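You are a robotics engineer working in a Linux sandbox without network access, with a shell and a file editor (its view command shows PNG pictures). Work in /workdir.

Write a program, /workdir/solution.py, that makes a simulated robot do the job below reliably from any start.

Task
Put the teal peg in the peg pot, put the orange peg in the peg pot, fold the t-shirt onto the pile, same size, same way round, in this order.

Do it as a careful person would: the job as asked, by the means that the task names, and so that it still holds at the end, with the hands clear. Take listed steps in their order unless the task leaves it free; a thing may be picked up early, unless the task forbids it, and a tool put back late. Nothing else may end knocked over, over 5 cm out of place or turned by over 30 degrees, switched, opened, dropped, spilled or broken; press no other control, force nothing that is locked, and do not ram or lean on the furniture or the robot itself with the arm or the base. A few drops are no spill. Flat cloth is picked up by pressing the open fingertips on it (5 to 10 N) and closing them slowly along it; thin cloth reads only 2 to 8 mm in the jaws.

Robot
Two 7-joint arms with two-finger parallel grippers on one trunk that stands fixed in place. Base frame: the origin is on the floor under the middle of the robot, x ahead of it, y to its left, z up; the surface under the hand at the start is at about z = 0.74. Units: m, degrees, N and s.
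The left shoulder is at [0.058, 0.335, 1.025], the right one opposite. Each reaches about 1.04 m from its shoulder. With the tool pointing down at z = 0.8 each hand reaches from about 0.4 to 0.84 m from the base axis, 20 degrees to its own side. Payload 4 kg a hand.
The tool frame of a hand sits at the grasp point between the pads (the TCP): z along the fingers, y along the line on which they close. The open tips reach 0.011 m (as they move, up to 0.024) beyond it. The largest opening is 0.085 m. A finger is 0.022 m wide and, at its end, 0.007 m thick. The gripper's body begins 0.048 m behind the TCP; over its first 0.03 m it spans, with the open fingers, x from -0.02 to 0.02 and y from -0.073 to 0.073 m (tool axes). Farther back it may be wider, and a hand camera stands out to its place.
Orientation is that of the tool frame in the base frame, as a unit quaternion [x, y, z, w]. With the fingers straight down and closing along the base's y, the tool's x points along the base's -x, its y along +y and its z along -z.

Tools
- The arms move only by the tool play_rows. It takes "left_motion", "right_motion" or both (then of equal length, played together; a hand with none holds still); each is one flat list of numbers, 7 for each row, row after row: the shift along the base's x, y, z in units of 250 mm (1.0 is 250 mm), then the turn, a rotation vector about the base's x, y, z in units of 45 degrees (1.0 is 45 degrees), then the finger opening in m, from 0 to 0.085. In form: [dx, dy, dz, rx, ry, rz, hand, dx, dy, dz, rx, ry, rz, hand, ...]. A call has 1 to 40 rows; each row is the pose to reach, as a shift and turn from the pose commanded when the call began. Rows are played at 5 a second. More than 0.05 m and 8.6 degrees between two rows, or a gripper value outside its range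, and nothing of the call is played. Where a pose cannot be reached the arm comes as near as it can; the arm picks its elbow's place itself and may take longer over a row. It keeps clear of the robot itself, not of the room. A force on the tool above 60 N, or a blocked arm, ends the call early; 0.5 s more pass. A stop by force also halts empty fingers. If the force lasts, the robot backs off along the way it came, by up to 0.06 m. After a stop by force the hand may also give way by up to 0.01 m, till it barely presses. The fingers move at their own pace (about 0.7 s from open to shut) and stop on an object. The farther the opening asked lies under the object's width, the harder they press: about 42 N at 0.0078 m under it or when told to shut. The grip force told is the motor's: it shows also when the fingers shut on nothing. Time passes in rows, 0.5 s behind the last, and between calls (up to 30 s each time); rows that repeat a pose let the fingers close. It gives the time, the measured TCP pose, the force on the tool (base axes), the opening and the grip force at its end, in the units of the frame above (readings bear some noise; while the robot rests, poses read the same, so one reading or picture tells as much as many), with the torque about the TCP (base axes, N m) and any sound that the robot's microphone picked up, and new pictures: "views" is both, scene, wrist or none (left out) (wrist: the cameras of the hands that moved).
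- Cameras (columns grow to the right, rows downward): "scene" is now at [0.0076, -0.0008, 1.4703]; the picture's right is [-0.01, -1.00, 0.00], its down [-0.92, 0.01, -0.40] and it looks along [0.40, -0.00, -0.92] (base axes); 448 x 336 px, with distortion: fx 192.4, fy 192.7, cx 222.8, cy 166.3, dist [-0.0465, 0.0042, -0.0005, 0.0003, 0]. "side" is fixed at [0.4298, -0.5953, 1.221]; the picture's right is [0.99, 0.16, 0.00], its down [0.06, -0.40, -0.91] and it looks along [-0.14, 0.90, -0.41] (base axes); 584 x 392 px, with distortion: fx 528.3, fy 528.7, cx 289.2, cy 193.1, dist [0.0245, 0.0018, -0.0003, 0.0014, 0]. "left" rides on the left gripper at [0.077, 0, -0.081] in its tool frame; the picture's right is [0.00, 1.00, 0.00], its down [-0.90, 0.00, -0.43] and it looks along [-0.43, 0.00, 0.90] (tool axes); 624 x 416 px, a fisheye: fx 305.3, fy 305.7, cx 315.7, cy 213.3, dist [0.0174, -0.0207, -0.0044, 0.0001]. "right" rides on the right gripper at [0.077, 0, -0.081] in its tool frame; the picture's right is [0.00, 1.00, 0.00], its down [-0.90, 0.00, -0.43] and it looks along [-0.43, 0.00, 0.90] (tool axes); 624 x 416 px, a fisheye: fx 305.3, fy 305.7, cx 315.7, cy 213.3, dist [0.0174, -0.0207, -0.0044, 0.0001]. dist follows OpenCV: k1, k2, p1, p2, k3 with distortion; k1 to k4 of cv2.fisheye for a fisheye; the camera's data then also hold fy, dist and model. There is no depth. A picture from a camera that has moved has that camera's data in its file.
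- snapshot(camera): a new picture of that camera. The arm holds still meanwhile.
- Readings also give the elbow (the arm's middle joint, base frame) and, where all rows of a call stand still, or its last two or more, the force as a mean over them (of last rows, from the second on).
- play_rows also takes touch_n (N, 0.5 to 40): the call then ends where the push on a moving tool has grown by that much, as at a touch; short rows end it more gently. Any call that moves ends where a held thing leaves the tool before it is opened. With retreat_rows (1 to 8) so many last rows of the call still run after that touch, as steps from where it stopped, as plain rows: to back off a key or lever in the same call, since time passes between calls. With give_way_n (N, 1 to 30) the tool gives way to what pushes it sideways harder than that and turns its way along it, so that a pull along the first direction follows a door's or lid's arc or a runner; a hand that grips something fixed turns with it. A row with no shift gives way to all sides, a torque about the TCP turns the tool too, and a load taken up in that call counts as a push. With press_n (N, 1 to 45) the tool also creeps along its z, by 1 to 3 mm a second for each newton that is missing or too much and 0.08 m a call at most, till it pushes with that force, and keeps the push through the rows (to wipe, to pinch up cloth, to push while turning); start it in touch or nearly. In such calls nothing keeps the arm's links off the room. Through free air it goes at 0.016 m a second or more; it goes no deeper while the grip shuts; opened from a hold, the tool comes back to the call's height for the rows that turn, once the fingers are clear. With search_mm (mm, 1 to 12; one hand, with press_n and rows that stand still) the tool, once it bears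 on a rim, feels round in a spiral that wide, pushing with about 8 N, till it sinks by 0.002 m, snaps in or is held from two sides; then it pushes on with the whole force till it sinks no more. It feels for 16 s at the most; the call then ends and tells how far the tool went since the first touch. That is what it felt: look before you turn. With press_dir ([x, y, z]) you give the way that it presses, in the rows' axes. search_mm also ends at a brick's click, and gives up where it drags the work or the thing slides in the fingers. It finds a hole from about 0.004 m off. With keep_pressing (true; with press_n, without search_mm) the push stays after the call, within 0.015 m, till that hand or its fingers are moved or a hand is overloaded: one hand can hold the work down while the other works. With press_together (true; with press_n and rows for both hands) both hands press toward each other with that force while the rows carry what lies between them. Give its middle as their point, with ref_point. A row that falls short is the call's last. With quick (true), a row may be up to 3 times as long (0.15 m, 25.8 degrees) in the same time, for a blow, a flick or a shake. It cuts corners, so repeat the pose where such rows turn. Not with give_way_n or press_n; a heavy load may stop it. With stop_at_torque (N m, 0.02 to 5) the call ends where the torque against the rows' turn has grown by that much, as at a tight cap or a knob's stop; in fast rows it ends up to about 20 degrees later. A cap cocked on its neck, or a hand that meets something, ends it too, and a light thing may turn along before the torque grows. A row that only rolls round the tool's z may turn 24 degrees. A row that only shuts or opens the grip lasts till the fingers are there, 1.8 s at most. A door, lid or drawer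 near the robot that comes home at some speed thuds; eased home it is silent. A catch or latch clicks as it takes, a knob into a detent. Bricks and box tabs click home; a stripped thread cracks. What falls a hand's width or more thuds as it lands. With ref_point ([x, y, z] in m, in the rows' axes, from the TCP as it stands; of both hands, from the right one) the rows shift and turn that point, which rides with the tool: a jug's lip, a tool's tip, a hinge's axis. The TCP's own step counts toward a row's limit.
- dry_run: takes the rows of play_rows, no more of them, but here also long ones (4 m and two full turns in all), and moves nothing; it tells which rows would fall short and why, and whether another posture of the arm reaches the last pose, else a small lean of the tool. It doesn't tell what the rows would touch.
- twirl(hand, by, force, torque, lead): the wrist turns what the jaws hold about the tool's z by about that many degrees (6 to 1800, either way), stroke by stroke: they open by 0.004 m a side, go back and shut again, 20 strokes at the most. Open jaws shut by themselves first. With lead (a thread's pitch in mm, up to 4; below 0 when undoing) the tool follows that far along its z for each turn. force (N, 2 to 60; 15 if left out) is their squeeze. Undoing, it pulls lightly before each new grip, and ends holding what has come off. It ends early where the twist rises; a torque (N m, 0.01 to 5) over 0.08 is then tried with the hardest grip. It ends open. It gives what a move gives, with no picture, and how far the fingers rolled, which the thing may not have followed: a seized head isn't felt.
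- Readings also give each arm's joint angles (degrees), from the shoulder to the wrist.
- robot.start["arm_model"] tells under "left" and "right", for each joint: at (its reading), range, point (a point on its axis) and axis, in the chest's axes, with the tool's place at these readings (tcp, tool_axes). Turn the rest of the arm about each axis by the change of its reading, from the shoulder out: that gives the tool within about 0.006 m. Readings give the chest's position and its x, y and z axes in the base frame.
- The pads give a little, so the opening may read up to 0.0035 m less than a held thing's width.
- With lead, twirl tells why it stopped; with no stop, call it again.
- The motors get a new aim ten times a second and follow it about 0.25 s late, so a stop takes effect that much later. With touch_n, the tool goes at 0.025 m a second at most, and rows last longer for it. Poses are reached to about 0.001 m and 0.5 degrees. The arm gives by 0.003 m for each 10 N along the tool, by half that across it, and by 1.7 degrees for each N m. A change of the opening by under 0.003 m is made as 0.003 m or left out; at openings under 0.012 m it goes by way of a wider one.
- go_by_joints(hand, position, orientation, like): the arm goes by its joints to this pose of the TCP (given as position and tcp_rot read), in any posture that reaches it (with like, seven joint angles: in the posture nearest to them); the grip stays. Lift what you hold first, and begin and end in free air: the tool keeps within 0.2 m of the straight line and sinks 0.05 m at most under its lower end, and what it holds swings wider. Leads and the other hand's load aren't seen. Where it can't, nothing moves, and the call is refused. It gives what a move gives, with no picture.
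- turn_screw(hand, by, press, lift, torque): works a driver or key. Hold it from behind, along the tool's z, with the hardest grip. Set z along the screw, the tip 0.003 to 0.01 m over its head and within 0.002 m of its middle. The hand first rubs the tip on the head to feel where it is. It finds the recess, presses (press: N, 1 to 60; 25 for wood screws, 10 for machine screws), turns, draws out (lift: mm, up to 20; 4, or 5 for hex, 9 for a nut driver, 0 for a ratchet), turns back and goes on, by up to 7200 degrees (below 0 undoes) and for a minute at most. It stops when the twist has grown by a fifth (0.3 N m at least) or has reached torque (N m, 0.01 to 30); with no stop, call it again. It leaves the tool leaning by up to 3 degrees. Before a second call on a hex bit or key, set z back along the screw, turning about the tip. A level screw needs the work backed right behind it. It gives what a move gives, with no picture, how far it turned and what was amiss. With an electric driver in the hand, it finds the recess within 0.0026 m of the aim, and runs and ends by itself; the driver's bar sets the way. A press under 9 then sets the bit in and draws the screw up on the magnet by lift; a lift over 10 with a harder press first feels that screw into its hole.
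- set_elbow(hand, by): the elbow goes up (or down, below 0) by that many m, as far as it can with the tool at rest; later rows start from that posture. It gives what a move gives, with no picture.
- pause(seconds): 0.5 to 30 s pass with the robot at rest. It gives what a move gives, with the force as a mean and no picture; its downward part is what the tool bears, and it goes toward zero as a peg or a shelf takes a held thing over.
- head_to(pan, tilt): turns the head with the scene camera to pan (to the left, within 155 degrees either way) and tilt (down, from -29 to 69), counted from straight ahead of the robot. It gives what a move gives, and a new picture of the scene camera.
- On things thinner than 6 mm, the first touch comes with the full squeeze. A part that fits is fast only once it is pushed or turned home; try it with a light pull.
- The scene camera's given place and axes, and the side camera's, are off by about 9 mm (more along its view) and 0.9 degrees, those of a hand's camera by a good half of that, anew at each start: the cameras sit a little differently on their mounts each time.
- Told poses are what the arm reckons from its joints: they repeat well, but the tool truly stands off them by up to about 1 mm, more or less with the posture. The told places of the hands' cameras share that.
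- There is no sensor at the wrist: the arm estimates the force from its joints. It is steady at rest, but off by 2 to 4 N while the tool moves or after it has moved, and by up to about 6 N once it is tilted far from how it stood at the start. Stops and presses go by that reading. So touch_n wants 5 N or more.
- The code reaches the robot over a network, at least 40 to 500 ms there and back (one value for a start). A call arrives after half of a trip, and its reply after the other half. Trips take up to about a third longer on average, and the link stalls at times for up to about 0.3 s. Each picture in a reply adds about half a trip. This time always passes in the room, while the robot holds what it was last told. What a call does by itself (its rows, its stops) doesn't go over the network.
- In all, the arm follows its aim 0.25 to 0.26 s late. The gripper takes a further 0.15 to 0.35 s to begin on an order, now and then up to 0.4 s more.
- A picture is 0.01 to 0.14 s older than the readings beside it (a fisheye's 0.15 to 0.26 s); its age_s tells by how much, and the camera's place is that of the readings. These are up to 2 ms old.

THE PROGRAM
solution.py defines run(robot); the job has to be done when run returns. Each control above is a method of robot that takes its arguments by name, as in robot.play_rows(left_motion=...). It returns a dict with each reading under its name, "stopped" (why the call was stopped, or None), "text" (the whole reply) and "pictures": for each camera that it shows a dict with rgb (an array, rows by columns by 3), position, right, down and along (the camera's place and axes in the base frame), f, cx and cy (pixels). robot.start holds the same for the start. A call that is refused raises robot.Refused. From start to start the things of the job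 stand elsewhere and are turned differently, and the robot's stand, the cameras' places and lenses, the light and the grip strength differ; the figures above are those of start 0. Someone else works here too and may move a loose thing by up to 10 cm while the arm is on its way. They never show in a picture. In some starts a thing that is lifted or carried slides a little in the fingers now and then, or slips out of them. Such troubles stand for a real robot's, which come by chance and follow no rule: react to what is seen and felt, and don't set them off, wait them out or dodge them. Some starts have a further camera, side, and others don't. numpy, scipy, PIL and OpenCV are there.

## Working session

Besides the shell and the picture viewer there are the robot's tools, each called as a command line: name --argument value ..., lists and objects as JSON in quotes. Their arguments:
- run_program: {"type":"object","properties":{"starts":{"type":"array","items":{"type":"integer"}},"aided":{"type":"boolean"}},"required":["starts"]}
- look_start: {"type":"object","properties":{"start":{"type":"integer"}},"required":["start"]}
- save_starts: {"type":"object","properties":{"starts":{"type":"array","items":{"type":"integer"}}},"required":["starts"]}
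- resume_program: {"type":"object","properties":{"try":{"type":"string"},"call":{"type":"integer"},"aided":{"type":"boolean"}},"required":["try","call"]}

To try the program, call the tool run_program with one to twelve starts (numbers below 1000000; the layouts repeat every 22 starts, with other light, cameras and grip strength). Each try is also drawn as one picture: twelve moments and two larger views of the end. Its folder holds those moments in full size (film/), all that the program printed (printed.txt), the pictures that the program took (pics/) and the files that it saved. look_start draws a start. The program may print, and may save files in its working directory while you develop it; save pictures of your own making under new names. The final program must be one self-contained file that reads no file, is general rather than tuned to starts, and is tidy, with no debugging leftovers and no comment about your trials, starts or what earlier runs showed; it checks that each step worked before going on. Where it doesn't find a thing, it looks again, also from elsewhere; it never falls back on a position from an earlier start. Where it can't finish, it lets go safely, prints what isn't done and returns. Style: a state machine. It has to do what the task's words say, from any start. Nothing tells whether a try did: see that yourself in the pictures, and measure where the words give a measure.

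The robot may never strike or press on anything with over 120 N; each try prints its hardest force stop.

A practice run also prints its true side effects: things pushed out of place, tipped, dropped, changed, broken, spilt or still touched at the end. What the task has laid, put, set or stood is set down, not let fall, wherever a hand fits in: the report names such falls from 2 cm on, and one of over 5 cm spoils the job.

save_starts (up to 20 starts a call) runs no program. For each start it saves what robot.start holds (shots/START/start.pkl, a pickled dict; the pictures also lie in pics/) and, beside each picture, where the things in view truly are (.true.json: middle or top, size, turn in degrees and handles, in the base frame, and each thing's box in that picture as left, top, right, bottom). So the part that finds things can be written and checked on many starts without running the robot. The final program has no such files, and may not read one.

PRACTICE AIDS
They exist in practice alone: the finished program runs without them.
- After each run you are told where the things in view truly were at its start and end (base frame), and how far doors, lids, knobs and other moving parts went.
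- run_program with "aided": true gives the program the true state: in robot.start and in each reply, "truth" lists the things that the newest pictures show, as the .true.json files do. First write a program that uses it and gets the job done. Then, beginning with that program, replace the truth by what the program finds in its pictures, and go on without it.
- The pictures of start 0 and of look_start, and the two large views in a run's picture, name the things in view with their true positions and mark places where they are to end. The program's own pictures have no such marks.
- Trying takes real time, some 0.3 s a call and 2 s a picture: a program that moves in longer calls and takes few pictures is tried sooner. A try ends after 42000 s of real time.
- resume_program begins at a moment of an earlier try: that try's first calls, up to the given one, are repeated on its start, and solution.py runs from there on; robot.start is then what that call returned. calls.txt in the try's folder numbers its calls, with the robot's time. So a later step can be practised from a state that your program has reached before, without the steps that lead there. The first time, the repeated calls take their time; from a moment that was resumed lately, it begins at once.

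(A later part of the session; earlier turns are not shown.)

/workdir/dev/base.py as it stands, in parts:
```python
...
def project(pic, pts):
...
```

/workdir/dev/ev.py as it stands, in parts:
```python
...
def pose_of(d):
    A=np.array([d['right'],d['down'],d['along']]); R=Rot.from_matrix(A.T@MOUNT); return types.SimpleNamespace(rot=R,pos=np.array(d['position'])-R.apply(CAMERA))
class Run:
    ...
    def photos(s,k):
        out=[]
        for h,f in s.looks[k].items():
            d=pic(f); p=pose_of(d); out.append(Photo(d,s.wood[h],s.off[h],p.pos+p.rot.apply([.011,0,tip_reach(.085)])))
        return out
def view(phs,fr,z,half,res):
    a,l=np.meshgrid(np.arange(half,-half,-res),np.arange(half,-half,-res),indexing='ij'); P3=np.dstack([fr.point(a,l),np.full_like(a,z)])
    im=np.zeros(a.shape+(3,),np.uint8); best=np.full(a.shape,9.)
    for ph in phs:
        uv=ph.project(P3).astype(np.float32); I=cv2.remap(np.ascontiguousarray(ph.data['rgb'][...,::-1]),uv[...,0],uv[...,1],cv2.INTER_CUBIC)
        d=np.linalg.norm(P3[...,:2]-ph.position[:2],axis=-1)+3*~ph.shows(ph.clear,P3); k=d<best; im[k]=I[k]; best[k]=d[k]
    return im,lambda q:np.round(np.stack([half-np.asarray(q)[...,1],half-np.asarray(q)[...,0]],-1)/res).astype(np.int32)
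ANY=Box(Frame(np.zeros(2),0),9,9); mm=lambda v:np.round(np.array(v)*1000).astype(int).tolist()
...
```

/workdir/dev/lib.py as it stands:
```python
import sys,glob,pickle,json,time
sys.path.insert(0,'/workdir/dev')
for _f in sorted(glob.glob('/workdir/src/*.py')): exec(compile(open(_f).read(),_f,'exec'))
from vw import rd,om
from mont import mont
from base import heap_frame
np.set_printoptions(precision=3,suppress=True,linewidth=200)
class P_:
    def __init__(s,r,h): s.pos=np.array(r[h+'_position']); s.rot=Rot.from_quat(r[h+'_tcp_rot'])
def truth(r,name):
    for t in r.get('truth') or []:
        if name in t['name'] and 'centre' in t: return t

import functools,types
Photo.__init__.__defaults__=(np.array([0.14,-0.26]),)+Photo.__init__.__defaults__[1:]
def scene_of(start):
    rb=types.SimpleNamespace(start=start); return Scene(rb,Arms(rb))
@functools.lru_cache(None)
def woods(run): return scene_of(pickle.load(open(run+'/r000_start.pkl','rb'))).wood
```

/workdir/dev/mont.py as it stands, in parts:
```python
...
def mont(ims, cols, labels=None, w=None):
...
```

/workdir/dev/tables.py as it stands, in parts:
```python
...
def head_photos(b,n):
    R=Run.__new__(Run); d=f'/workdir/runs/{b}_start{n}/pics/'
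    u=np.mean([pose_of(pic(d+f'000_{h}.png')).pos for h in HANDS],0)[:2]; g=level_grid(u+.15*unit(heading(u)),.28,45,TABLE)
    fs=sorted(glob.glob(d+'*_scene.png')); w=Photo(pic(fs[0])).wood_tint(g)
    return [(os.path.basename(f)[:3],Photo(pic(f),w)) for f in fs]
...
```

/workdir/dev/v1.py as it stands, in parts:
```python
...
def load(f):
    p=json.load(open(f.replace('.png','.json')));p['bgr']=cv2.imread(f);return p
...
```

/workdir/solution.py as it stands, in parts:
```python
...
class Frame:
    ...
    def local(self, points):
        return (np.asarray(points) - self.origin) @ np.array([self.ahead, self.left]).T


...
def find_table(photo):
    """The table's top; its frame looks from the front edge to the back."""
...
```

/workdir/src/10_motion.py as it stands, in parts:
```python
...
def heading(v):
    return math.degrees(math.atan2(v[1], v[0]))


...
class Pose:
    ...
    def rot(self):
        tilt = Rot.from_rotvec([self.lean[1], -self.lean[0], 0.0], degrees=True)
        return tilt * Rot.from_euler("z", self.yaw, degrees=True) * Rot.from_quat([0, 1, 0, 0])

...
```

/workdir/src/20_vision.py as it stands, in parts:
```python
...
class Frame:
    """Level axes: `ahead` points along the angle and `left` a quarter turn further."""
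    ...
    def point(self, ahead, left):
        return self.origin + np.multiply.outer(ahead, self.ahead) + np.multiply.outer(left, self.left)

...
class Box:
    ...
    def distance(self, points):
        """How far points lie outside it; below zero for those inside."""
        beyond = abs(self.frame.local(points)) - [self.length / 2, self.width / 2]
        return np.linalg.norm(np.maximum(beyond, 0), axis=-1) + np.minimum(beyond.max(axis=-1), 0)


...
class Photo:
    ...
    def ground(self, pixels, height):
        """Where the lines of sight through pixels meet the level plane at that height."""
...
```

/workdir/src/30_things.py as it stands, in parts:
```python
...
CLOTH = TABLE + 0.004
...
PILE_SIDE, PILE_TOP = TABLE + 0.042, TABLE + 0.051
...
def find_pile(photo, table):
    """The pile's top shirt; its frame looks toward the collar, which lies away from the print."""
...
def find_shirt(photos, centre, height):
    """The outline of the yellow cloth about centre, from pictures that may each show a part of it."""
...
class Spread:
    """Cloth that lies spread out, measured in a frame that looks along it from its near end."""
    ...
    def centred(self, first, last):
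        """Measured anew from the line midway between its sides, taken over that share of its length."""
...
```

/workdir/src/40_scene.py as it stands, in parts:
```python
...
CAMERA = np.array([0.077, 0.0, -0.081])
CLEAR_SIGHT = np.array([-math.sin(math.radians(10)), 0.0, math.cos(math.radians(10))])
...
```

run_program --starts '[212,213,214,215,216,217,218,219,220,221,222,223]'

```text
start 212: the program ran to its end; ended at 72 s after 29 calls; force stops 0; side effects: none; picture: runs/024_start212/film.png
truly, at the start (base frame, m): teal peg middle [0.43, 0.447, 0.753], turned 78.0 degrees; peg pot top [0.586, 0.529, 0.75], turned 120.0 degrees; orange peg middle [0.506, 0.477, 0.754], turned 118.0 degrees; yellow t-shirt middle [0.724, 0.354, 0.775], its own corners (two of the hem, then the upper outer ends) [[0.697, 0.317, 0.743], [0.73, 0.342, 0.741], [0.808, 0.337, 0.741], [0.636, 0.411, 0.741]], the middle of its top edge [0.751, 0.403, 0.746], 20% lying open; peg mat middle [0.522, 0.543, 0.743], turned -58.0 degrees; peg pot middle [0.586, 0.529, 0.766], turned 120.0 degrees
truly, at the end (base frame, m): teal peg middle [0.579, 0.546, 0.758], turned 30.0 degrees; peg pot top [0.586, 0.529, 0.75], turned 120.0 degrees; orange peg middle [0.599, 0.513, 0.758], turned 30.0 degrees; yellow t-shirt middle [0.724, 0.354, 0.775], its own corners (two of the hem, then the upper outer ends) [[0.697, 0.317, 0.743], [0.73, 0.342, 0.741], [0.808, 0.337, 0.741], [0.636, 0.411, 0.741]], the middle of its top edge [0.751, 0.403, 0.746], 20% lying open; peg mat middle [0.522, 0.543, 0.743], turned -58.0 degrees; peg pot middle [0.586, 0.529, 0.766], turned 120.0 degrees
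Giving up: the right hand can't reach [0.82 0.34 0.74]
Not done: the t-shirt isn't folded neatly on the pile

start 213: the program ran to its end; ended at 315 s after 100 calls; force stops 0; side effects: none; picture: runs/024_start213/film.png
truly, at the start (base frame, m): teal peg middle [0.536, -0.003, 0.752], turned 127.0 degrees; peg pot top [0.654, 0.086, 0.75], turned -100.0 degrees; orange peg middle [0.557, 0.093, 0.754], turned -91.0 degrees; yellow t-shirt middle [0.609, -0.232, 0.775], its own corners (two of the hem, then the upper outer ends) [[0.566, -0.248, 0.743], [0.607, -0.245, 0.741], [0.67, -0.292, 0.741], [0.566, -0.137, 0.741]], the middle of its top edge [0.658, -0.206, 0.746], 21% lying open; peg mat middle [0.594, 0.096, 0.743], turned -85.0 degrees; peg pot middle [0.654, 0.086, 0.766], turned -100.0 degrees; folded blue t-shirt middle [0.623, -0.58, 0.78], turned -62.0 degrees; folded green t-shirt middle [0.629, -0.576, 0.759], turned -64.0 degrees
truly, at the end (base frame, m): teal peg middle [0.663, 0.105, 0.758], turned 170.0 degrees; peg pot top [0.654, 0.086, 0.75], turned -100.0 degrees; orange peg middle [0.654, 0.067, 0.758], turned -10.0 degrees; yellow t-shirt middle [0.612, -0.591, 0.805], its own corners (two of the hem, then the upper outer ends) [[0.663, -0.545, 0.8], [0.679, -0.557, 0.8], [0.601, -0.595, 0.802], [0.609, -0.585, 0.81]], the middle of its top edge [0.72, -0.551, 0.792], 25% lying open; folded blue t-shirt middle [0.623, -0.58, 0.78], turned -62.0 degrees; folded green t-shirt middle [0.629, -0.576, 0.759], turned -64.0 degrees; clothes board middle [0.625, -0.574, 0.744], turned -63.0 degrees

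start 214: the program ran to its end; ended at 298 s after 96 calls; force stops 0; side effects: none; picture: runs/024_start214/film.png
truly, at the start (base frame, m): teal peg middle [0.513, 0.11, 0.754], turned -179.0 degrees; peg pot top [0.682, 0.12, 0.75], turned -79.0 degrees; orange peg middle [0.508, 0.267, 0.748], turned 13.0 degrees; yellow t-shirt middle [0.506, -0.068, 0.775], its own corners (two of the hem, then the upper outer ends) [[0.46, -0.058, 0.743], [0.497, -0.078, 0.741], [0.526, -0.151, 0.741], [0.52, 0.036, 0.741]], the middle of its top edge [0.561, -0.072, 0.746], 20% lying open; peg mat middle [0.629, 0.141, 0.743], turned -86.0 degrees; peg pot middle [0.682, 0.12, 0.766], turned -79.0 degrees
truly, at the end (base frame, m): teal peg middle [0.681, 0.14, 0.758], turned -168.0 degrees; peg pot top [0.682, 0.12, 0.75], turned -79.0 degrees; orange peg middle [0.686, 0.099, 0.758], turned 9.0 degrees; yellow t-shirt middle [0.588, -0.505, 0.807], its own corners (two of the hem, then the upper outer ends) [[0.657, -0.486, 0.801], [0.656, -0.512, 0.801], [0.606, -0.455, 0.801], [0.614, -0.516, 0.803]], the middle of its top edge [0.689, -0.5, 0.792], 24% lying open; folded blue t-shirt middle [0.601, -0.503, 0.78], turned -88.0 degrees; folded green t-shirt middle [0.611, -0.499, 0.759], turned -91.0 degrees; clothes board middle [0.606, -0.498, 0.744], turned -90.0 degrees

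start 215: the program ran to its end; ended at 325 s after 103 calls; force stops 0; side effects: none; picture: runs/024_start215/film.png
truly, at the start (base frame, m): teal peg middle [0.53, 0.059, 0.752], turned -96.0 degrees; peg pot top [0.71, 0.115, 0.75], turned -103.0 degrees; orange peg middle [0.623, 0.146, 0.754], turned 54.0 degrees; yellow t-shirt middle [0.582, -0.125, 0.775], its own corners (two of the hem, then the upper outer ends) [[0.536, -0.116, 0.743], [0.573, -0.135, 0.741], [0.602, -0.208, 0.741], [0.595, -0.021, 0.741]], the middle of its top edge [0.637, -0.128, 0.746], 21% lying open; peg mat middle [0.646, 0.13, 0.743], turned -103.0 degrees; peg pot middle [0.71, 0.115, 0.766], turned -103.0 degrees
truly, at the end (base frame, m): teal peg middle [0.717, 0.136, 0.758], turned -14.0 degrees; peg pot top [0.71, 0.115, 0.75], turned -103.0 degrees; orange peg middle [0.706, 0.097, 0.758], turned -12.0 degrees; yellow t-shirt middle [0.672, -0.559, 0.805], its own corners (two of the hem, then the upper outer ends) [[0.729, -0.525, 0.805], [0.748, -0.54, 0.8], [0.666, -0.56, 0.8], [0.724, -0.614, 0.801]], the middle of its top edge [0.79, -0.534, 0.792], 26% lying open; folded blue t-shirt middle [0.682, -0.555, 0.78], turned -71.0 degrees

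start 216: the program ran to its end; ended at 321 s after 98 calls; force stops 0; side effects: none; picture: runs/024_start216/film.png
truly, at the start (base frame, m): teal peg middle [0.412, 0.047, 0.751], turned 37.0 degrees; peg pot top [0.308, 0.103, 0.748], turned 166.0 degrees; orange peg middle [0.474, 0.105, 0.754], turned -25.0 degrees; yellow t-shirt middle [0.477, -0.161, 0.775], its own corners (two of the hem, then the upper outer ends) [[0.431, -0.165, 0.743], [0.472, -0.173, 0.741], [0.52, -0.235, 0.741], [0.462, -0.058, 0.741]], the middle of its top edge [0.531, -0.149, 0.746], 21% lying open; peg mat middle [0.473, 0.132, 0.743], turned -106.0 degrees; peg pot middle [0.307, 0.103, 0.764], turned 166.0 degrees
truly, at the end (base frame, m): teal peg middle [0.288, 0.106, 0.755], turned -104.0 degrees; peg pot top [0.309, 0.102, 0.748], turned 165.0 degrees; orange peg middle [0.326, 0.095, 0.757], turned -104.0 degrees; yellow t-shirt middle [0.406, -0.553, 0.806], its own corners (two of the hem, then the upper outer ends) [[0.489, -0.563, 0.806], [0.475, -0.585, 0.807], [0.376, -0.586, 0.805], [0.4, -0.582, 0.817]], the middle of its top edge [0.513, -0.571, 0.796], 24% lying open; folded blue t-shirt middle [0.42, -0.558, 0.78], turned -101.0 degrees; folded green t-shirt middle [0.43, -0.559, 0.759], turned -104.0 degrees; clothes board middle [0.426, -0.554, 0.744], turned -103.0 degrees

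start 217: the program ran to its end; ended at 312 s after 108 calls; force stops 0; side effects: none; picture: runs/024_start217/film.png
truly, at the start (base frame, m): teal peg middle [0.416, 0.132, 0.753], turned 41.0 degrees; peg pot top [0.587, 0.196, 0.75], turned 88.0 degrees; orange peg middle [0.311, 0.135, 0.748], turned -32.0 degrees; yellow t-shirt middle [0.455, -0.217, 0.775], its own corners (two of the hem, then the upper outer ends) [[0.412, -0.233, 0.743], [0.453, -0.23, 0.741], [0.517, -0.276, 0.741], [0.412, -0.122, 0.741]], the middle of its top edge [0.504, -0.191, 0.747], 20% lying open; peg mat middle [0.526, 0.213, 0.743], turned -88.0 degrees; peg pot middle [0.587, 0.196, 0.766], turned 88.0 degrees
truly, at the end (base frame, m): teal peg middle [0.59, 0.216, 0.758], turned -3.0 degrees; peg pot top [0.587, 0.196, 0.75], turned 88.0 degrees; orange peg middle [0.59, 0.176, 0.758], turned -3.0 degrees; yellow t-shirt middle [0.561, -0.553, 0.806], its own corners (two of the hem, then the upper outer ends) [[0.645, -0.546, 0.794], [0.638, -0.583, 0.806], [0.546, -0.544, 0.795], [0.565, -0.581, 0.815]], the middle of its top edge [0.672, -0.575, 0.793], 24% lying open; folded blue t-shirt middle [0.569, -0.55, 0.78], turned -107.0 degrees; folded green t-shirt middle [0.579, -0.549, 0.759], turned -110.0 degrees; clothes board middle [0.576, -0.547, 0.744], turned -108.0 degrees

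start 218: the program ran to its end; ended at 340 s after 108 calls; force stops 0; side effects: none; picture: runs/024_start218/film.png
truly, at the start (base frame, m): teal peg middle [0.593, 0.146, 0.754], turned 137.0 degrees; peg pot top [0.725, 0.173, 0.75], turned -106.0 degrees; orange peg middle [0.455, 0.146, 0.748], turned -58.0 degrees; yellow t-shirt middle [0.625, -0.208, 0.775], its own corners (two of the hem, then the upper outer ends) [[0.581, -0.22, 0.743], [0.622, -0.221, 0.741], [0.681, -0.273, 0.741], [0.591, -0.11, 0.741]], the middle of its top edge [0.676, -0.186, 0.747], 20% lying open; peg mat middle [0.662, 0.191, 0.743], turned -106.0 degrees
truly, at the end (base frame, m): teal peg middle [0.733, 0.191, 0.758], turned 164.0 degrees; peg pot top [0.725, 0.173, 0.75], turned -106.0 degrees; orange peg middle [0.72, 0.154, 0.758], turned -16.0 degrees; yellow t-shirt middle [0.693, -0.519, 0.806], its own corners (two of the hem, then the upper outer ends) [[0.784, -0.532, 0.806], [0.776, -0.56, 0.801], [0.68, -0.541, 0.8], [0.697, -0.57, 0.804]], the middle of its top edge [0.793, -0.555, 0.794], 24% lying open; folded blue t-shirt middle [0.698, -0.53, 0.78], turned -106.0 degrees

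start 219: the program ran to its end; ended at 311 s after 101 calls; force stops 0; side effects: none; picture: runs/024_start219/film.png
truly, at the start (base frame, m): teal peg middle [0.519, 0.437, 0.748], turned -60.0 degrees; peg pot top [0.712, 0.61, 0.75], turned -83.0 degrees; orange peg middle [0.624, 0.519, 0.753], turned -47.0 degrees; yellow t-shirt middle [0.648, 0.234, 0.775], its own corners (two of the hem, then the upper outer ends) [[0.603, 0.224, 0.743], [0.644, 0.222, 0.741], [0.701, 0.167, 0.741], [0.618, 0.334, 0.741]], the middle of its top edge [0.7, 0.253, 0.746], 20% lying open; folded blue t-shirt middle [0.563, -0.138, 0.78], turned -61.0 degrees; folded green t-shirt middle [0.569, -0.133, 0.759], turned -64.0 degrees; clothes board middle [0.565, -0.131, 0.744], turned -62.0 degrees
truly, at the end (base frame, m): teal peg middle [0.71, 0.632, 0.758], turned -172.0 degrees; peg pot top [0.712, 0.611, 0.75], turned -83.0 degrees; orange peg middle [0.714, 0.593, 0.758], turned 6.0 degrees; yellow t-shirt middle [0.548, -0.142, 0.809], its own corners (two of the hem, then the upper outer ends) [[0.61, -0.093, 0.796], [0.622, -0.133, 0.797], [0.538, -0.125, 0.799], [0.528, -0.113, 0.807]], the middle of its top edge [0.624, -0.084, 0.792], 22% lying open; peg mat middle [0.648, 0.602, 0.743], turned -83.0 degrees

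start 220: the program ran to its end; ended at 305 s after 98 calls; force stops 0; side effects: none; picture: runs/024_start220/film.png
truly, at the start (base frame, m): teal peg middle [0.343, 0.136, 0.748], turned -1.0 degrees; peg pot top [0.522, 0.25, 0.75], turned -118.0 degrees; orange peg middle [0.369, 0.228, 0.752], turned -71.0 degrees; yellow t-shirt middle [0.351, -0.04, 0.775], its own corners (two of the hem, then the upper outer ends) [[0.305, -0.037, 0.743], [0.344, -0.051, 0.741], [0.383, -0.119, 0.741], [0.351, 0.065, 0.741]], the middle of its top edge [0.406, -0.036, 0.746], 21% lying open; peg pot middle [0.522, 0.25, 0.766], turned -118.0 degrees; peg mat middle [0.465, 0.281, 0.743], turned -118.0 degrees
truly, at the end (base frame, m): teal peg middle [0.533, 0.266, 0.758], turned -29.0 degrees; peg pot top [0.522, 0.25, 0.75], turned -118.0 degrees; orange peg middle [0.512, 0.232, 0.758], turned -30.0 degrees; yellow t-shirt middle [0.365, -0.464, 0.805], its own corners (two of the hem, then the upper outer ends) [[0.437, -0.437, 0.805], [0.432, -0.464, 0.804], [0.368, -0.425, 0.802], [0.397, -0.495, 0.808]], the middle of its top edge [0.466, -0.418, 0.792], 26% lying open; folded blue t-shirt middle [0.377, -0.467, 0.78], turned -70.0 degrees; folded green t-shirt middle [0.386, -0.458, 0.759], turned -72.0 degrees; clothes board middle [0.38, -0.461, 0.744], turned -71.0 degrees; peg mat middle [0.465, 0.281, 0.743], turned -118.0 degrees; peg pot middle [0.522, 0.25, 0.766], turned -118.0 degrees

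start 221: the program ran to its end; ended at 322 s after 97 calls; force stops 0; side effects: none; picture: runs/024_start221/film.png
truly, at the start (base frame, m): teal peg middle [0.398, 0.088, 0.753], turned -152.0 degrees; peg pot top [0.575, 0.172, 0.75], turned -68.0 degrees; orange peg middle [0.375, 0.255, 0.748], turned 132.0 degrees; yellow t-shirt middle [0.469, -0.026, 0.775], its own corners (two of the hem, then the upper outer ends) [[0.425, -0.04, 0.743], [0.466, -0.039, 0.741], [0.527, -0.088, 0.741], [0.429, 0.069, 0.747]], the middle of its top edge [0.519, -0.002, 0.747], 21% lying open; peg pot middle [0.575, 0.172, 0.766], turned -68.0 degrees; peg mat middle [0.515, 0.148, 0.743], turned -68.0 degrees; folded blue t-shirt middle [0.551, -0.474, 0.78], turned -91.0 degrees; folded green t-shirt middle [0.561, -0.472, 0.759], turned -93.0 degrees; clothes board middle [0.556, -0.47, 0.744], turned -92.0 degrees
truly, at the end (base frame, m): teal peg middle [0.572, 0.188, 0.758], turned -159.0 degrees; peg pot top [0.575, 0.172, 0.75], turned -68.0 degrees; orange peg middle [0.582, 0.15, 0.758], turned -158.0 degrees; yellow t-shirt middle [0.546, -0.473, 0.806], its own corners (two of the hem, then the upper outer ends) [[0.623, -0.472, 0.797], [0.625, -0.488, 0.801], [0.534, -0.456, 0.8], [0.545, -0.475, 0.807]], the middle of its top edge [0.65, -0.488, 0.792], 23% lying open; folded blue t-shirt middle [0.551, -0.474, 0.78], turned -91.0 degrees; folded green t-shirt middle [0.561, -0.472, 0.759], turned -93.0 degrees; clothes board middle [0.556, -0.47, 0.744], turned -92.0 degrees

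start 222: the program ran to its end; ended at 307 s after 100 calls; force stops 0; side effects: none; picture: runs/024_start222/film.png
truly, at the start (base frame, m): teal peg middle [0.346, 0.082, 0.748], turned 167.0 degrees; peg pot top [0.616, 0.165, 0.75], turned -85.0 degrees; orange peg middle [0.478, 0.106, 0.754], turned -52.0 degrees; yellow t-shirt middle [0.473, -0.146, 0.775], its own corners (two of the hem, then the upper outer ends) [[0.426, -0.145, 0.743], [0.466, -0.157, 0.741], [0.507, -0.224, 0.741], [0.468, -0.042, 0.741]], the middle of its top edge [0.527, -0.14, 0.746], 20% lying open; peg mat middle [0.552, 0.159, 0.743], turned -85.0 degrees; peg pot middle [0.616, 0.165, 0.766], turned -85.0 degrees
truly, at the end (base frame, m): teal peg middle [0.617, 0.186, 0.758], turned -175.0 degrees; peg pot top [0.617, 0.165, 0.75], turned -85.0 degrees; orange peg middle [0.622, 0.146, 0.758], turned 4.0 degrees; yellow t-shirt middle [0.494, -0.564, 0.806], its own corners (two of the hem, then the upper outer ends) [[0.575, -0.582, 0.798], [0.565, -0.616, 0.797], [0.497, -0.543, 0.801], [0.495, -0.576, 0.808]], the middle of its top edge [0.597, -0.594, 0.792], 25% lying open; folded blue t-shirt middle [0.499, -0.565, 0.78], turned -111.0 degrees; folded green t-shirt middle [0.508, -0.562, 0.759], turned -113.0 degrees; clothes board middle [0.505, -0.563, 0.744], turned -112.0 degrees

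start 223: the program ran to its end; ended at 300 s after 98 calls; force stops 0; side effects: none; picture: runs/024_start223/film.png
truly, at the start (base frame, m): teal peg middle [0.359, 0.001, 0.754], turned 110.0 degrees; peg pot top [0.52, 0.089, 0.75], turned -85.0 degrees; orange peg middle [0.418, 0.08, 0.754], turned -91.0 degrees; yellow t-shirt middle [0.365, -0.263, 0.775], its own corners (two of the hem, then the upper outer ends) [[0.319, -0.264, 0.743], [0.359, -0.275, 0.741], [0.404, -0.339, 0.741], [0.355, -0.159, 0.741]], the middle of its top edge [0.419, -0.254, 0.746], 20% lying open; peg pot middle [0.52, 0.089, 0.766], turned -85.0 degrees; peg mat middle [0.455, 0.083, 0.743], turned -85.0 degrees; folded blue t-shirt middle [0.35, -0.618, 0.78], turned -89.0 degrees; folded green t-shirt middle [0.36, -0.615, 0.759], turned -92.0 degrees; clothes board middle [0.355, -0.614, 0.744], turned -90.0 degrees
truly, at the end (base frame, m): teal peg middle [0.521, 0.11, 0.758], turned -174.0 degrees; peg pot top [0.52, 0.089, 0.75], turned -85.0 degrees; orange peg middle [0.525, 0.069, 0.758], turned 4.0 degrees; yellow t-shirt middle [0.346, -0.62, 0.806], its own corners (two of the hem, then the upper outer ends) [[0.427, -0.605, 0.8], [0.437, -0.639, 0.793], [0.333, -0.604, 0.799], [0.34, -0.597, 0.804]], the middle of its top edge [0.458, -0.628, 0.792], 24% lying open; folded blue t-shirt middle [0.35, -0.618, 0.78], turned -89.0 degrees; folded green t-shirt middle [0.36, -0.615, 0.759], turned -92.0 degrees; clothes board middle [0.355, -0.614, 0.744], turned -90.0 degrees
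```

```bash
cd /workdir; python dev/ev.py 024 "range(213,224)" 4
```

```text
213 looks 6 pile [217, 180] size [225, 188] overhang back/collar [5, 4] right/left [6, 1] fill 0.84
214 looks 6 pile [217, 179] size [220, 177] overhang back/collar [7, -4] right/left [-2, 0] fill 0.87
215 looks 6 pile [217, 180] size [232, 185] overhang back/collar [5, 10] right/left [2, 3] fill 0.84
216 looks 6 pile [217, 180] size [235, 182] overhang back/collar [14, 5] right/left [-3, 4] fill 0.82
217 looks 6 pile [219, 179] size [221, 199] overhang back/collar [-4, 6] right/left [9, 10] fill 0.84
218 looks 6 pile [218, 178] size [219, 179] overhang back/collar [-3, 4] right/left [-9, 10] fill 0.87
219 looks 6 pile [218, 178] size [210, 183] overhang back/collar [6, -14] right/left [-3, 7] fill 0.83
220 looks 6 pile [219, 182] size [225, 193] overhang back/collar [5, 1] right/left [-1, 12] fill 0.87
221 looks 6 pile [218, 180] size [226, 171] overhang back/collar [0, 9] right/left [-7, -2] fill 0.87
222 looks 6 pile [220, 181] size [220, 197] overhang back/collar [-5, 4] right/left [9, 7] fill 0.88
223 looks 6 pile [217, 180] size [224, 172] overhang back/collar [-5, 12] right/left [-2, -5] fill 0.87
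```

View /workdir/tmp/a.png

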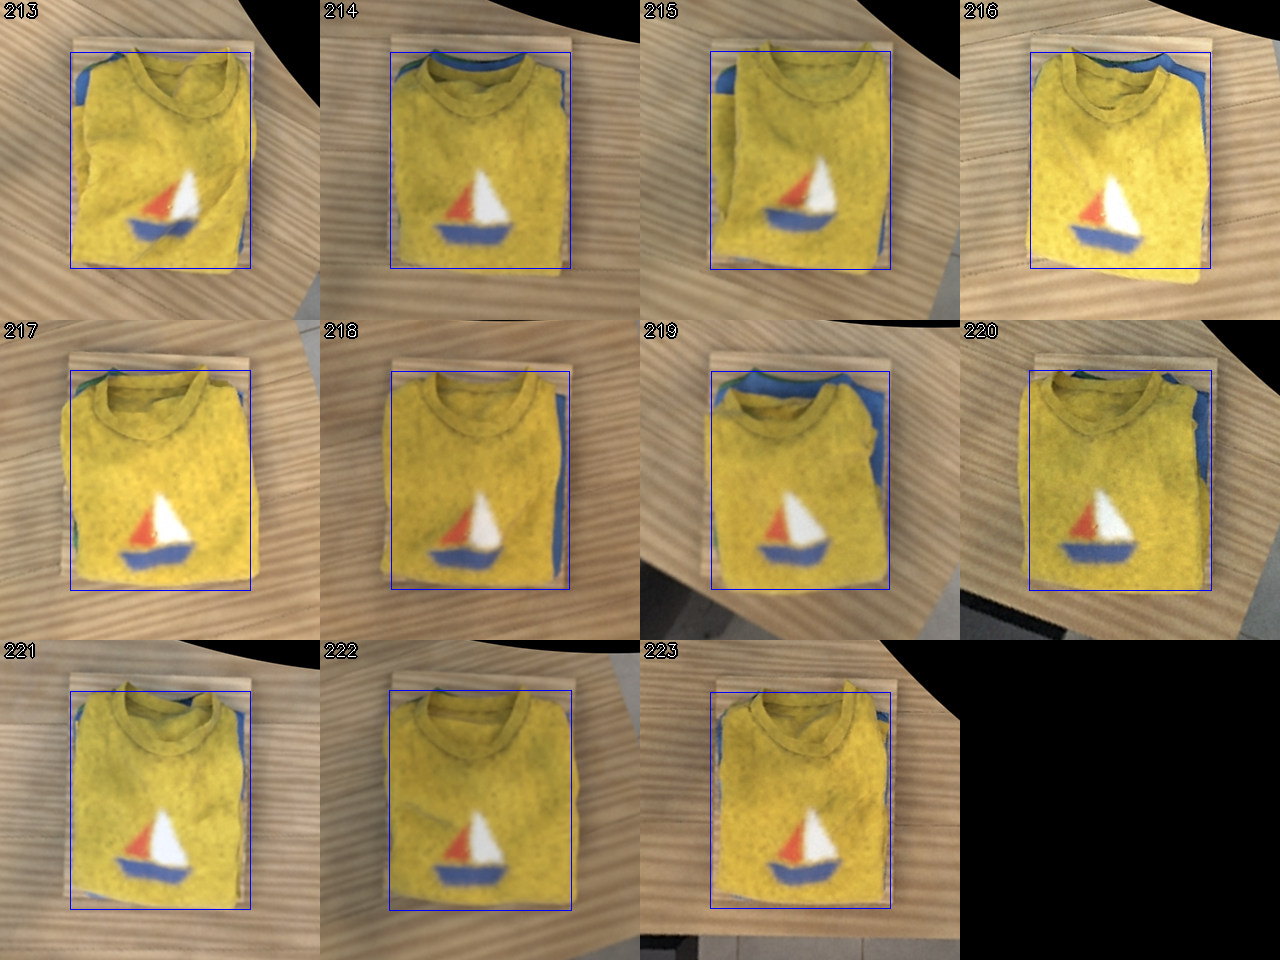

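```bash
cd /workdir; cp solution.py old/solution_024.py; python - <<'E'
import pickle,numpy as np
W=pickle.load(open('tmp/world.pkl','rb'))
for k in sorted(W) if isinstance(W,dict) else range(len(W)):
    print(k,{a:(np.round(b[0],2).tolist(),round(float(b[1]))) if isinstance(b,tuple) and len(b)==2 else '' for a,b in W[k].items() if a in('heap','pile','pot','table')})
E
python dev/tables.py "[('024',212)]"; python - <<'E'
import sys; sys.path.insert(0,'/workdir/dev')
from tables import *
for k,ph in head_photos('024',212):
    t=find_table(ph); print(k,t.centre,t.frame.angle,t.length,t.width,t.frame.local(np.zeros(2)))
E
```

```text
0 {'table': ([0.59, -0.04], 0), 'pile': ([0.4, -0.47], 21), 'heap': ([0.35, -0.04], 4), 'pot': ([0.52, 0.25], -118)}
1 {'table': ([0.61, -0.07], 0), 'pile': ([0.54, -0.47], 0), 'heap': ([0.47, -0.03], 26), 'pot': ([0.57, 0.17], -68)}
2 {'table': ([0.67, -0.12], 0), 'pile': ([0.5, -0.54], -21), 'heap': ([0.47, -0.15], 6), 'pot': ([0.62, 0.16], -85)}
3 {'table': ([0.59, -0.25], 0), 'pile': ([0.37, -0.62], 2), 'heap': ([0.36, -0.26], 9), 'pot': ([0.52, 0.09], -85)}
4 {'table': ([0.64, -0.15], 0), 'pile': ([0.49, -0.56], 21), 'heap': ([0.53, -0.22], -3), 'pot': ([0.61, 0.18], -89)}
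5 {'table': ([0.63, -0.04], 0), 'pile': ([0.53, -0.42], 16), 'heap': ([0.5, 0.04], -7), 'pot': ([0.55, 0.26], -101)}
6 {'table': ([0.57, -0.08], 0), 'pile': ([0.48, -0.47], -21), 'heap': ([0.44, -0.05], -9), 'pot': ([0.51, 0.22], -96)}
7 {'table': ([0.66, -0.14], 0), 'pile': ([0.54, -0.56], -26), 'heap': ([0.45, -0.13], 5), 'pot': ([0.6, 0.17], -86)}
8 {'table': ([0.62, -0.07], 0), 'pile': ([0.56, -0.5], -12), 'heap': ([0.42, -0.1], 22), 'pot': ([0.54, 0.24], -80)}
9 {'table': ([0.76, -0.17], 0), 'pile': ([0.65, -0.56], 10), 'heap': ([0.68, -0.18], 24), 'pot': ([0.72, 0.11], -87)}
10 {'table': ([0.74, -0.15], 0), 'pile': ([0.56, -0.53], 28), 'heap': ([0.63, -0.18], 31), 'pot': ([0.72, 0.18], -93)}
11 {'table': ([0.6, -0.28], 0), 'pile': ([0.5, -0.69], -23), 'heap': ([0.5, -0.22], 24), 'pot': ([0.57, 0.08], -110)}
12 {'table': ([0.81, -0.08], 0), 'pile': ([0.82, -0.54], 8), 'heap': ([0.65, -0.03], 12), 'pot': ([0.74, 0.16], -107)}
13 {'table': ([0.72, -0.09], 0), 'pile': ([0.55, -0.47], 11), 'heap': ([0.54, -0.12], 28), 'pot': ([0.69, 0.14], -113)}
14 {'table': ([0.8, 0.45], 46), 'pile': ([0.95, 0.14], 66), 'heap': ([0.72, 0.35], 61), 'pot': ([0.59, 0.53], 120)}
15 {'table': ([0.72, -0.18], 0), 'pile': ([0.63, -0.59], 29), 'heap': ([0.61, -0.23], 28), 'pot': ([0.65, 0.09], -100)}
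16 {'table': ([0.71, -0.1], 0), 'pile': ([0.6, -0.52], 2), 'heap': ([0.5, -0.07], -4), 'pot': ([0.68, 0.12], -79)}
17 {'table': ([0.76, -0.13], 0), 'pile': ([0.65, -0.55], 18), 'heap': ([0.58, -0.12], -4), 'pot': ([0.71, 0.12], -103)}
18 {'table': ([0.56, -0.14], 0), 'pile': ([0.41, -0.56], -11), 'heap': ([0.48, -0.16], 12), 'pot': ([0.31, 0.1], 166)}
19 {'table': ([0.61, -0.11], 0), 'pile': ([0.55, -0.5], -15), 'heap': ([0.46, -0.22], 28), 'pot': ([0.59, 0.2], 88)}
20 {'table': ([0.76, -0.15], 0), 'pile': ([0.69, -0.53], -15), 'heap': ([0.63, -0.21], 23), 'pot': ([0.72, 0.17], -106)}
21 {'table': ([0.77, 0.29], 0), 'pile': ([0.58, -0.14], 30), 'heap': ([0.65, 0.23], 21), 'pot': ([0.78, 0.67], -83)}
000 [0.811 0.437] 46.1925321821976 0.8294619321814809 1.2237220334574292 [-0.877  0.283]
006 [0.807 0.44 ] 46.01058096213853 0.8288629413035125 1.2388522323293814 [-0.877  0.275]
```

View /workdir/runs/024_start212/film.png

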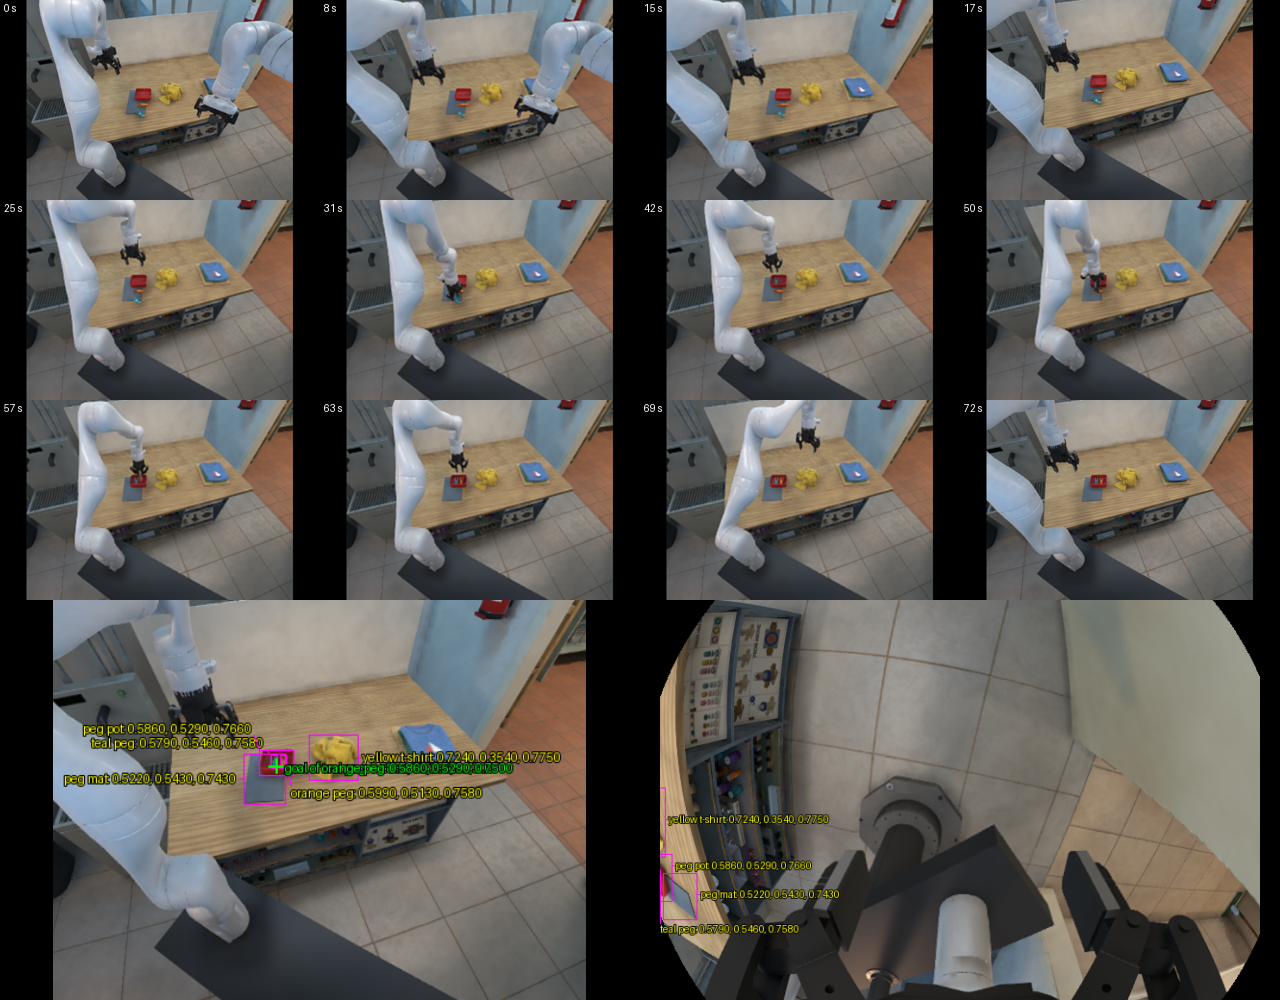

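```bash
cd /workdir; cat > dev/prepost.py <<'E'
import sys; sys.path.insert(0,'/workdir/dev')
from ev import *
top=[];bot=[];lab=[]
for b,n in eval(sys.argv[1]):
    R=Run(b,n); two=[k for k in R.looks if k and len(R.looks[k])==2]; phs=R.photos(two[-1])
    g=[p.ground([p.project(pose_of(p.data).pos+pose_of(p.data).rot.apply(CAMERA+.36*CLEAR_SIGHT))],CLOTH)[0] for p in phs]
    s=Spread(find_shirt(phs,np.mean(g,0),CLOTH),Frame(np.mean(g,0),heading(g[0]-g[1])-90)).centred(.15,.8); fr=Frame(s.frame.point(.11,0),s.frame.angle)
    row=[view([p],fr,.765,.16,.001)[0] for p in phs]; pile=None
    for k in [k for k in R.looks if k>two[-1] and 'right' in R.looks[k]]:
        phs=R.photos(k); o=pile and find_shirt(phs,pile.centre,PILE_TOP+.012)
        if o and pile.distance(o.centre)<0: row.append(view(phs,pile.frame,.803,.16,.001)[0]); break
        pile=find_pile(phs[0],ANY) or pile
    top+=row; lab+=[f'{n} L',f'{n} R',f'{n} pile']
cv2.imwrite('/workdir/tmp/a.png',mont(top,6,lab))
E
python dev/prepost.py "[('024',213),('024',215),('023',367),('022',345),('022',347),('024',220),('024',219),('024',216)]"
```

```text
(no output)
```

View /workdir/tmp/a.png

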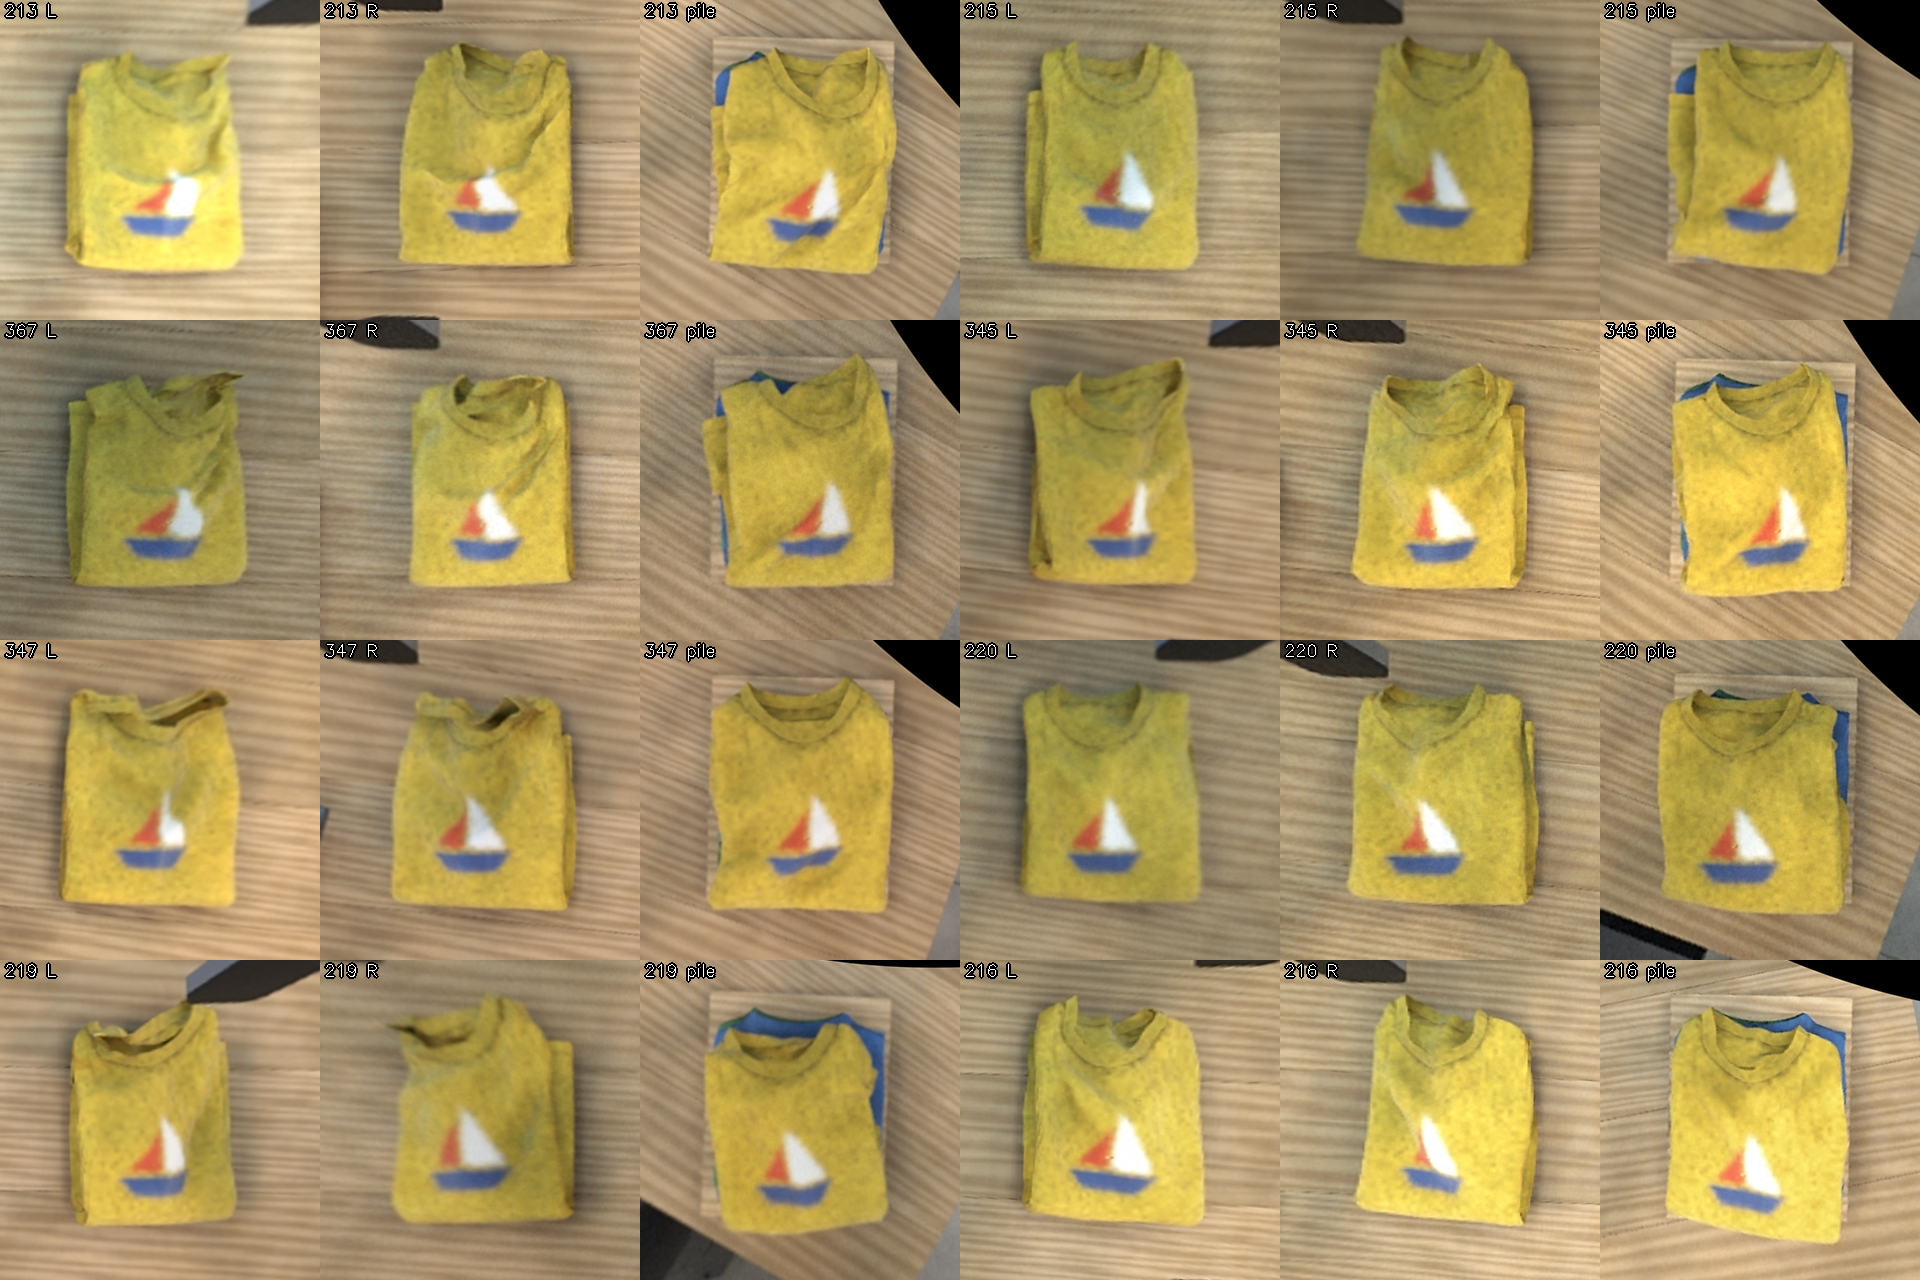

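```bash
cd /workdir; head -30 runs/024_start217/calls.txt | cut -c1-200; ls runs/024_start217; for n in $(seq 213 223); do echo -n "$n: "; ls runs/024_start$n/pics | grep png | sed 's/.png//; s/_left/l/; s/_right/r/; s/_scene/S/; s/_side/-/' | tr '\n' ' '; echo; done
```

```text
1 8.8 s go_by_joints
2 16.5 s go_by_joints
3 17.4 s play_rows
4 18.7 s head_to
5 21.1 s play_rows
6 24.1 s play_rows
7 27.3 s play_rows
8 29.4 s play_rows
9 32.4 s play_rows
10 34.1 s play_rows
11 35.3 s play_rows
12 37.2 s play_rows
13 39.2 s play_rows
14 42.2 s play_rows
15 43.9 s play_rows
16 45.2 s play_rows
17 46.8 s play_rows
18 49.0 s play_rows
19 50.3 s play_rows
20 52.0 s play_rows
21 53.2 s play_rows
22 54.5 s play_rows
23 55.7 s play_rows
24 57.6 s play_rows
25 59.0 s play_rows
26 60.4 s play_rows
27 62.2 s play_rows
28 63.4 s play_rows
29 64.7 s play_rows
30 67.0 s play_rows
calls.txt
film
film.png
pics
printed.txt
solution.py
213: 000l 000r 000S 000- 006S 007r 010l 011l 023l 024l 037l 038l 041r 052l 052r 063l 063r 073l 073r 090l 090r 105l 105r 113l 113r 116r 129r 131l 
214: 000l 000r 000S 000- 006S 007r 010l 011l 023l 025l 036l 037l 040r 052l 052r 063l 063r 073l 073r 088l 088r 104l 104r 112l 112r 114r 124r 127l 
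215: 000l 000r 000S 000- 006S 007r 010l 011l 024l 025l 038l 039l 042r 053l 053r 064l 064r 073l 073r 090l 090r 106l 106r 117l 117r 119r 133r 135l 
216: 000l 000r 000S 000- 006S 007r 009l 011l 023l 024l 036l 038l 041r 052l 052r 063l 063r 073l 073r 090l 090r 106l 106r 114l 114r 118r 127r 130l 
217: 000l 000r 000S 000- 006S 007r 010l 011l 023l 024l 032l 033l 044l 046l 049r 060l 060r 071l 071r 081l 081r 097l 097r 113l 113r 124l 124r 127r 136r 138l 
218: 000l 000r 000S 000- 006S 007r 010l 011l 023l 024l 032l 033l 045l 046l 049r 061l 061r 072l 072r 081l 081r 096l 096r 111l 111r 122l 122r 125r 138r 140l 
219: 000l 000r 000S 000- 006S 007r 010l 011l 012l 014l 026l 027l 039l 040l 041l 053l 053r 062l 062r 072l 072r 088l 088r 104l 104r 115l 115r 117r 127r 130l 
220: 000l 000r 000S 000- 006S 007r 009l 011l 023l 024l 036l 037l 040r 051l 051r 062l 062r 072l 072r 088l 088r 102l 102r 110l 110r 114r 125r 128l 
221: 000l 000r 000S 000- 006S 007r 010l 011l 024l 025l 037l 038l 041r 052l 052r 063l 063r 073l 073r 089l 089r 104l 104r 112l 112r 116r 125r 128l 
222: 000l 000r 000S 000- 006S 007r 009l 011l 023l 024l 036l 037l 040r 051l 051r 062l 062r 072l 072r 088l 088r 103l 103r 114l 114r 118r 128r 130l 
223: 000l 000r 000S 000- 006S 007r 009l 011l 023l 024l 036l 037l 040r 051l 051r 062l 062r 072l 072r 089l 089r 105l 105r 113l 113r 117r 126r 129l 
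```

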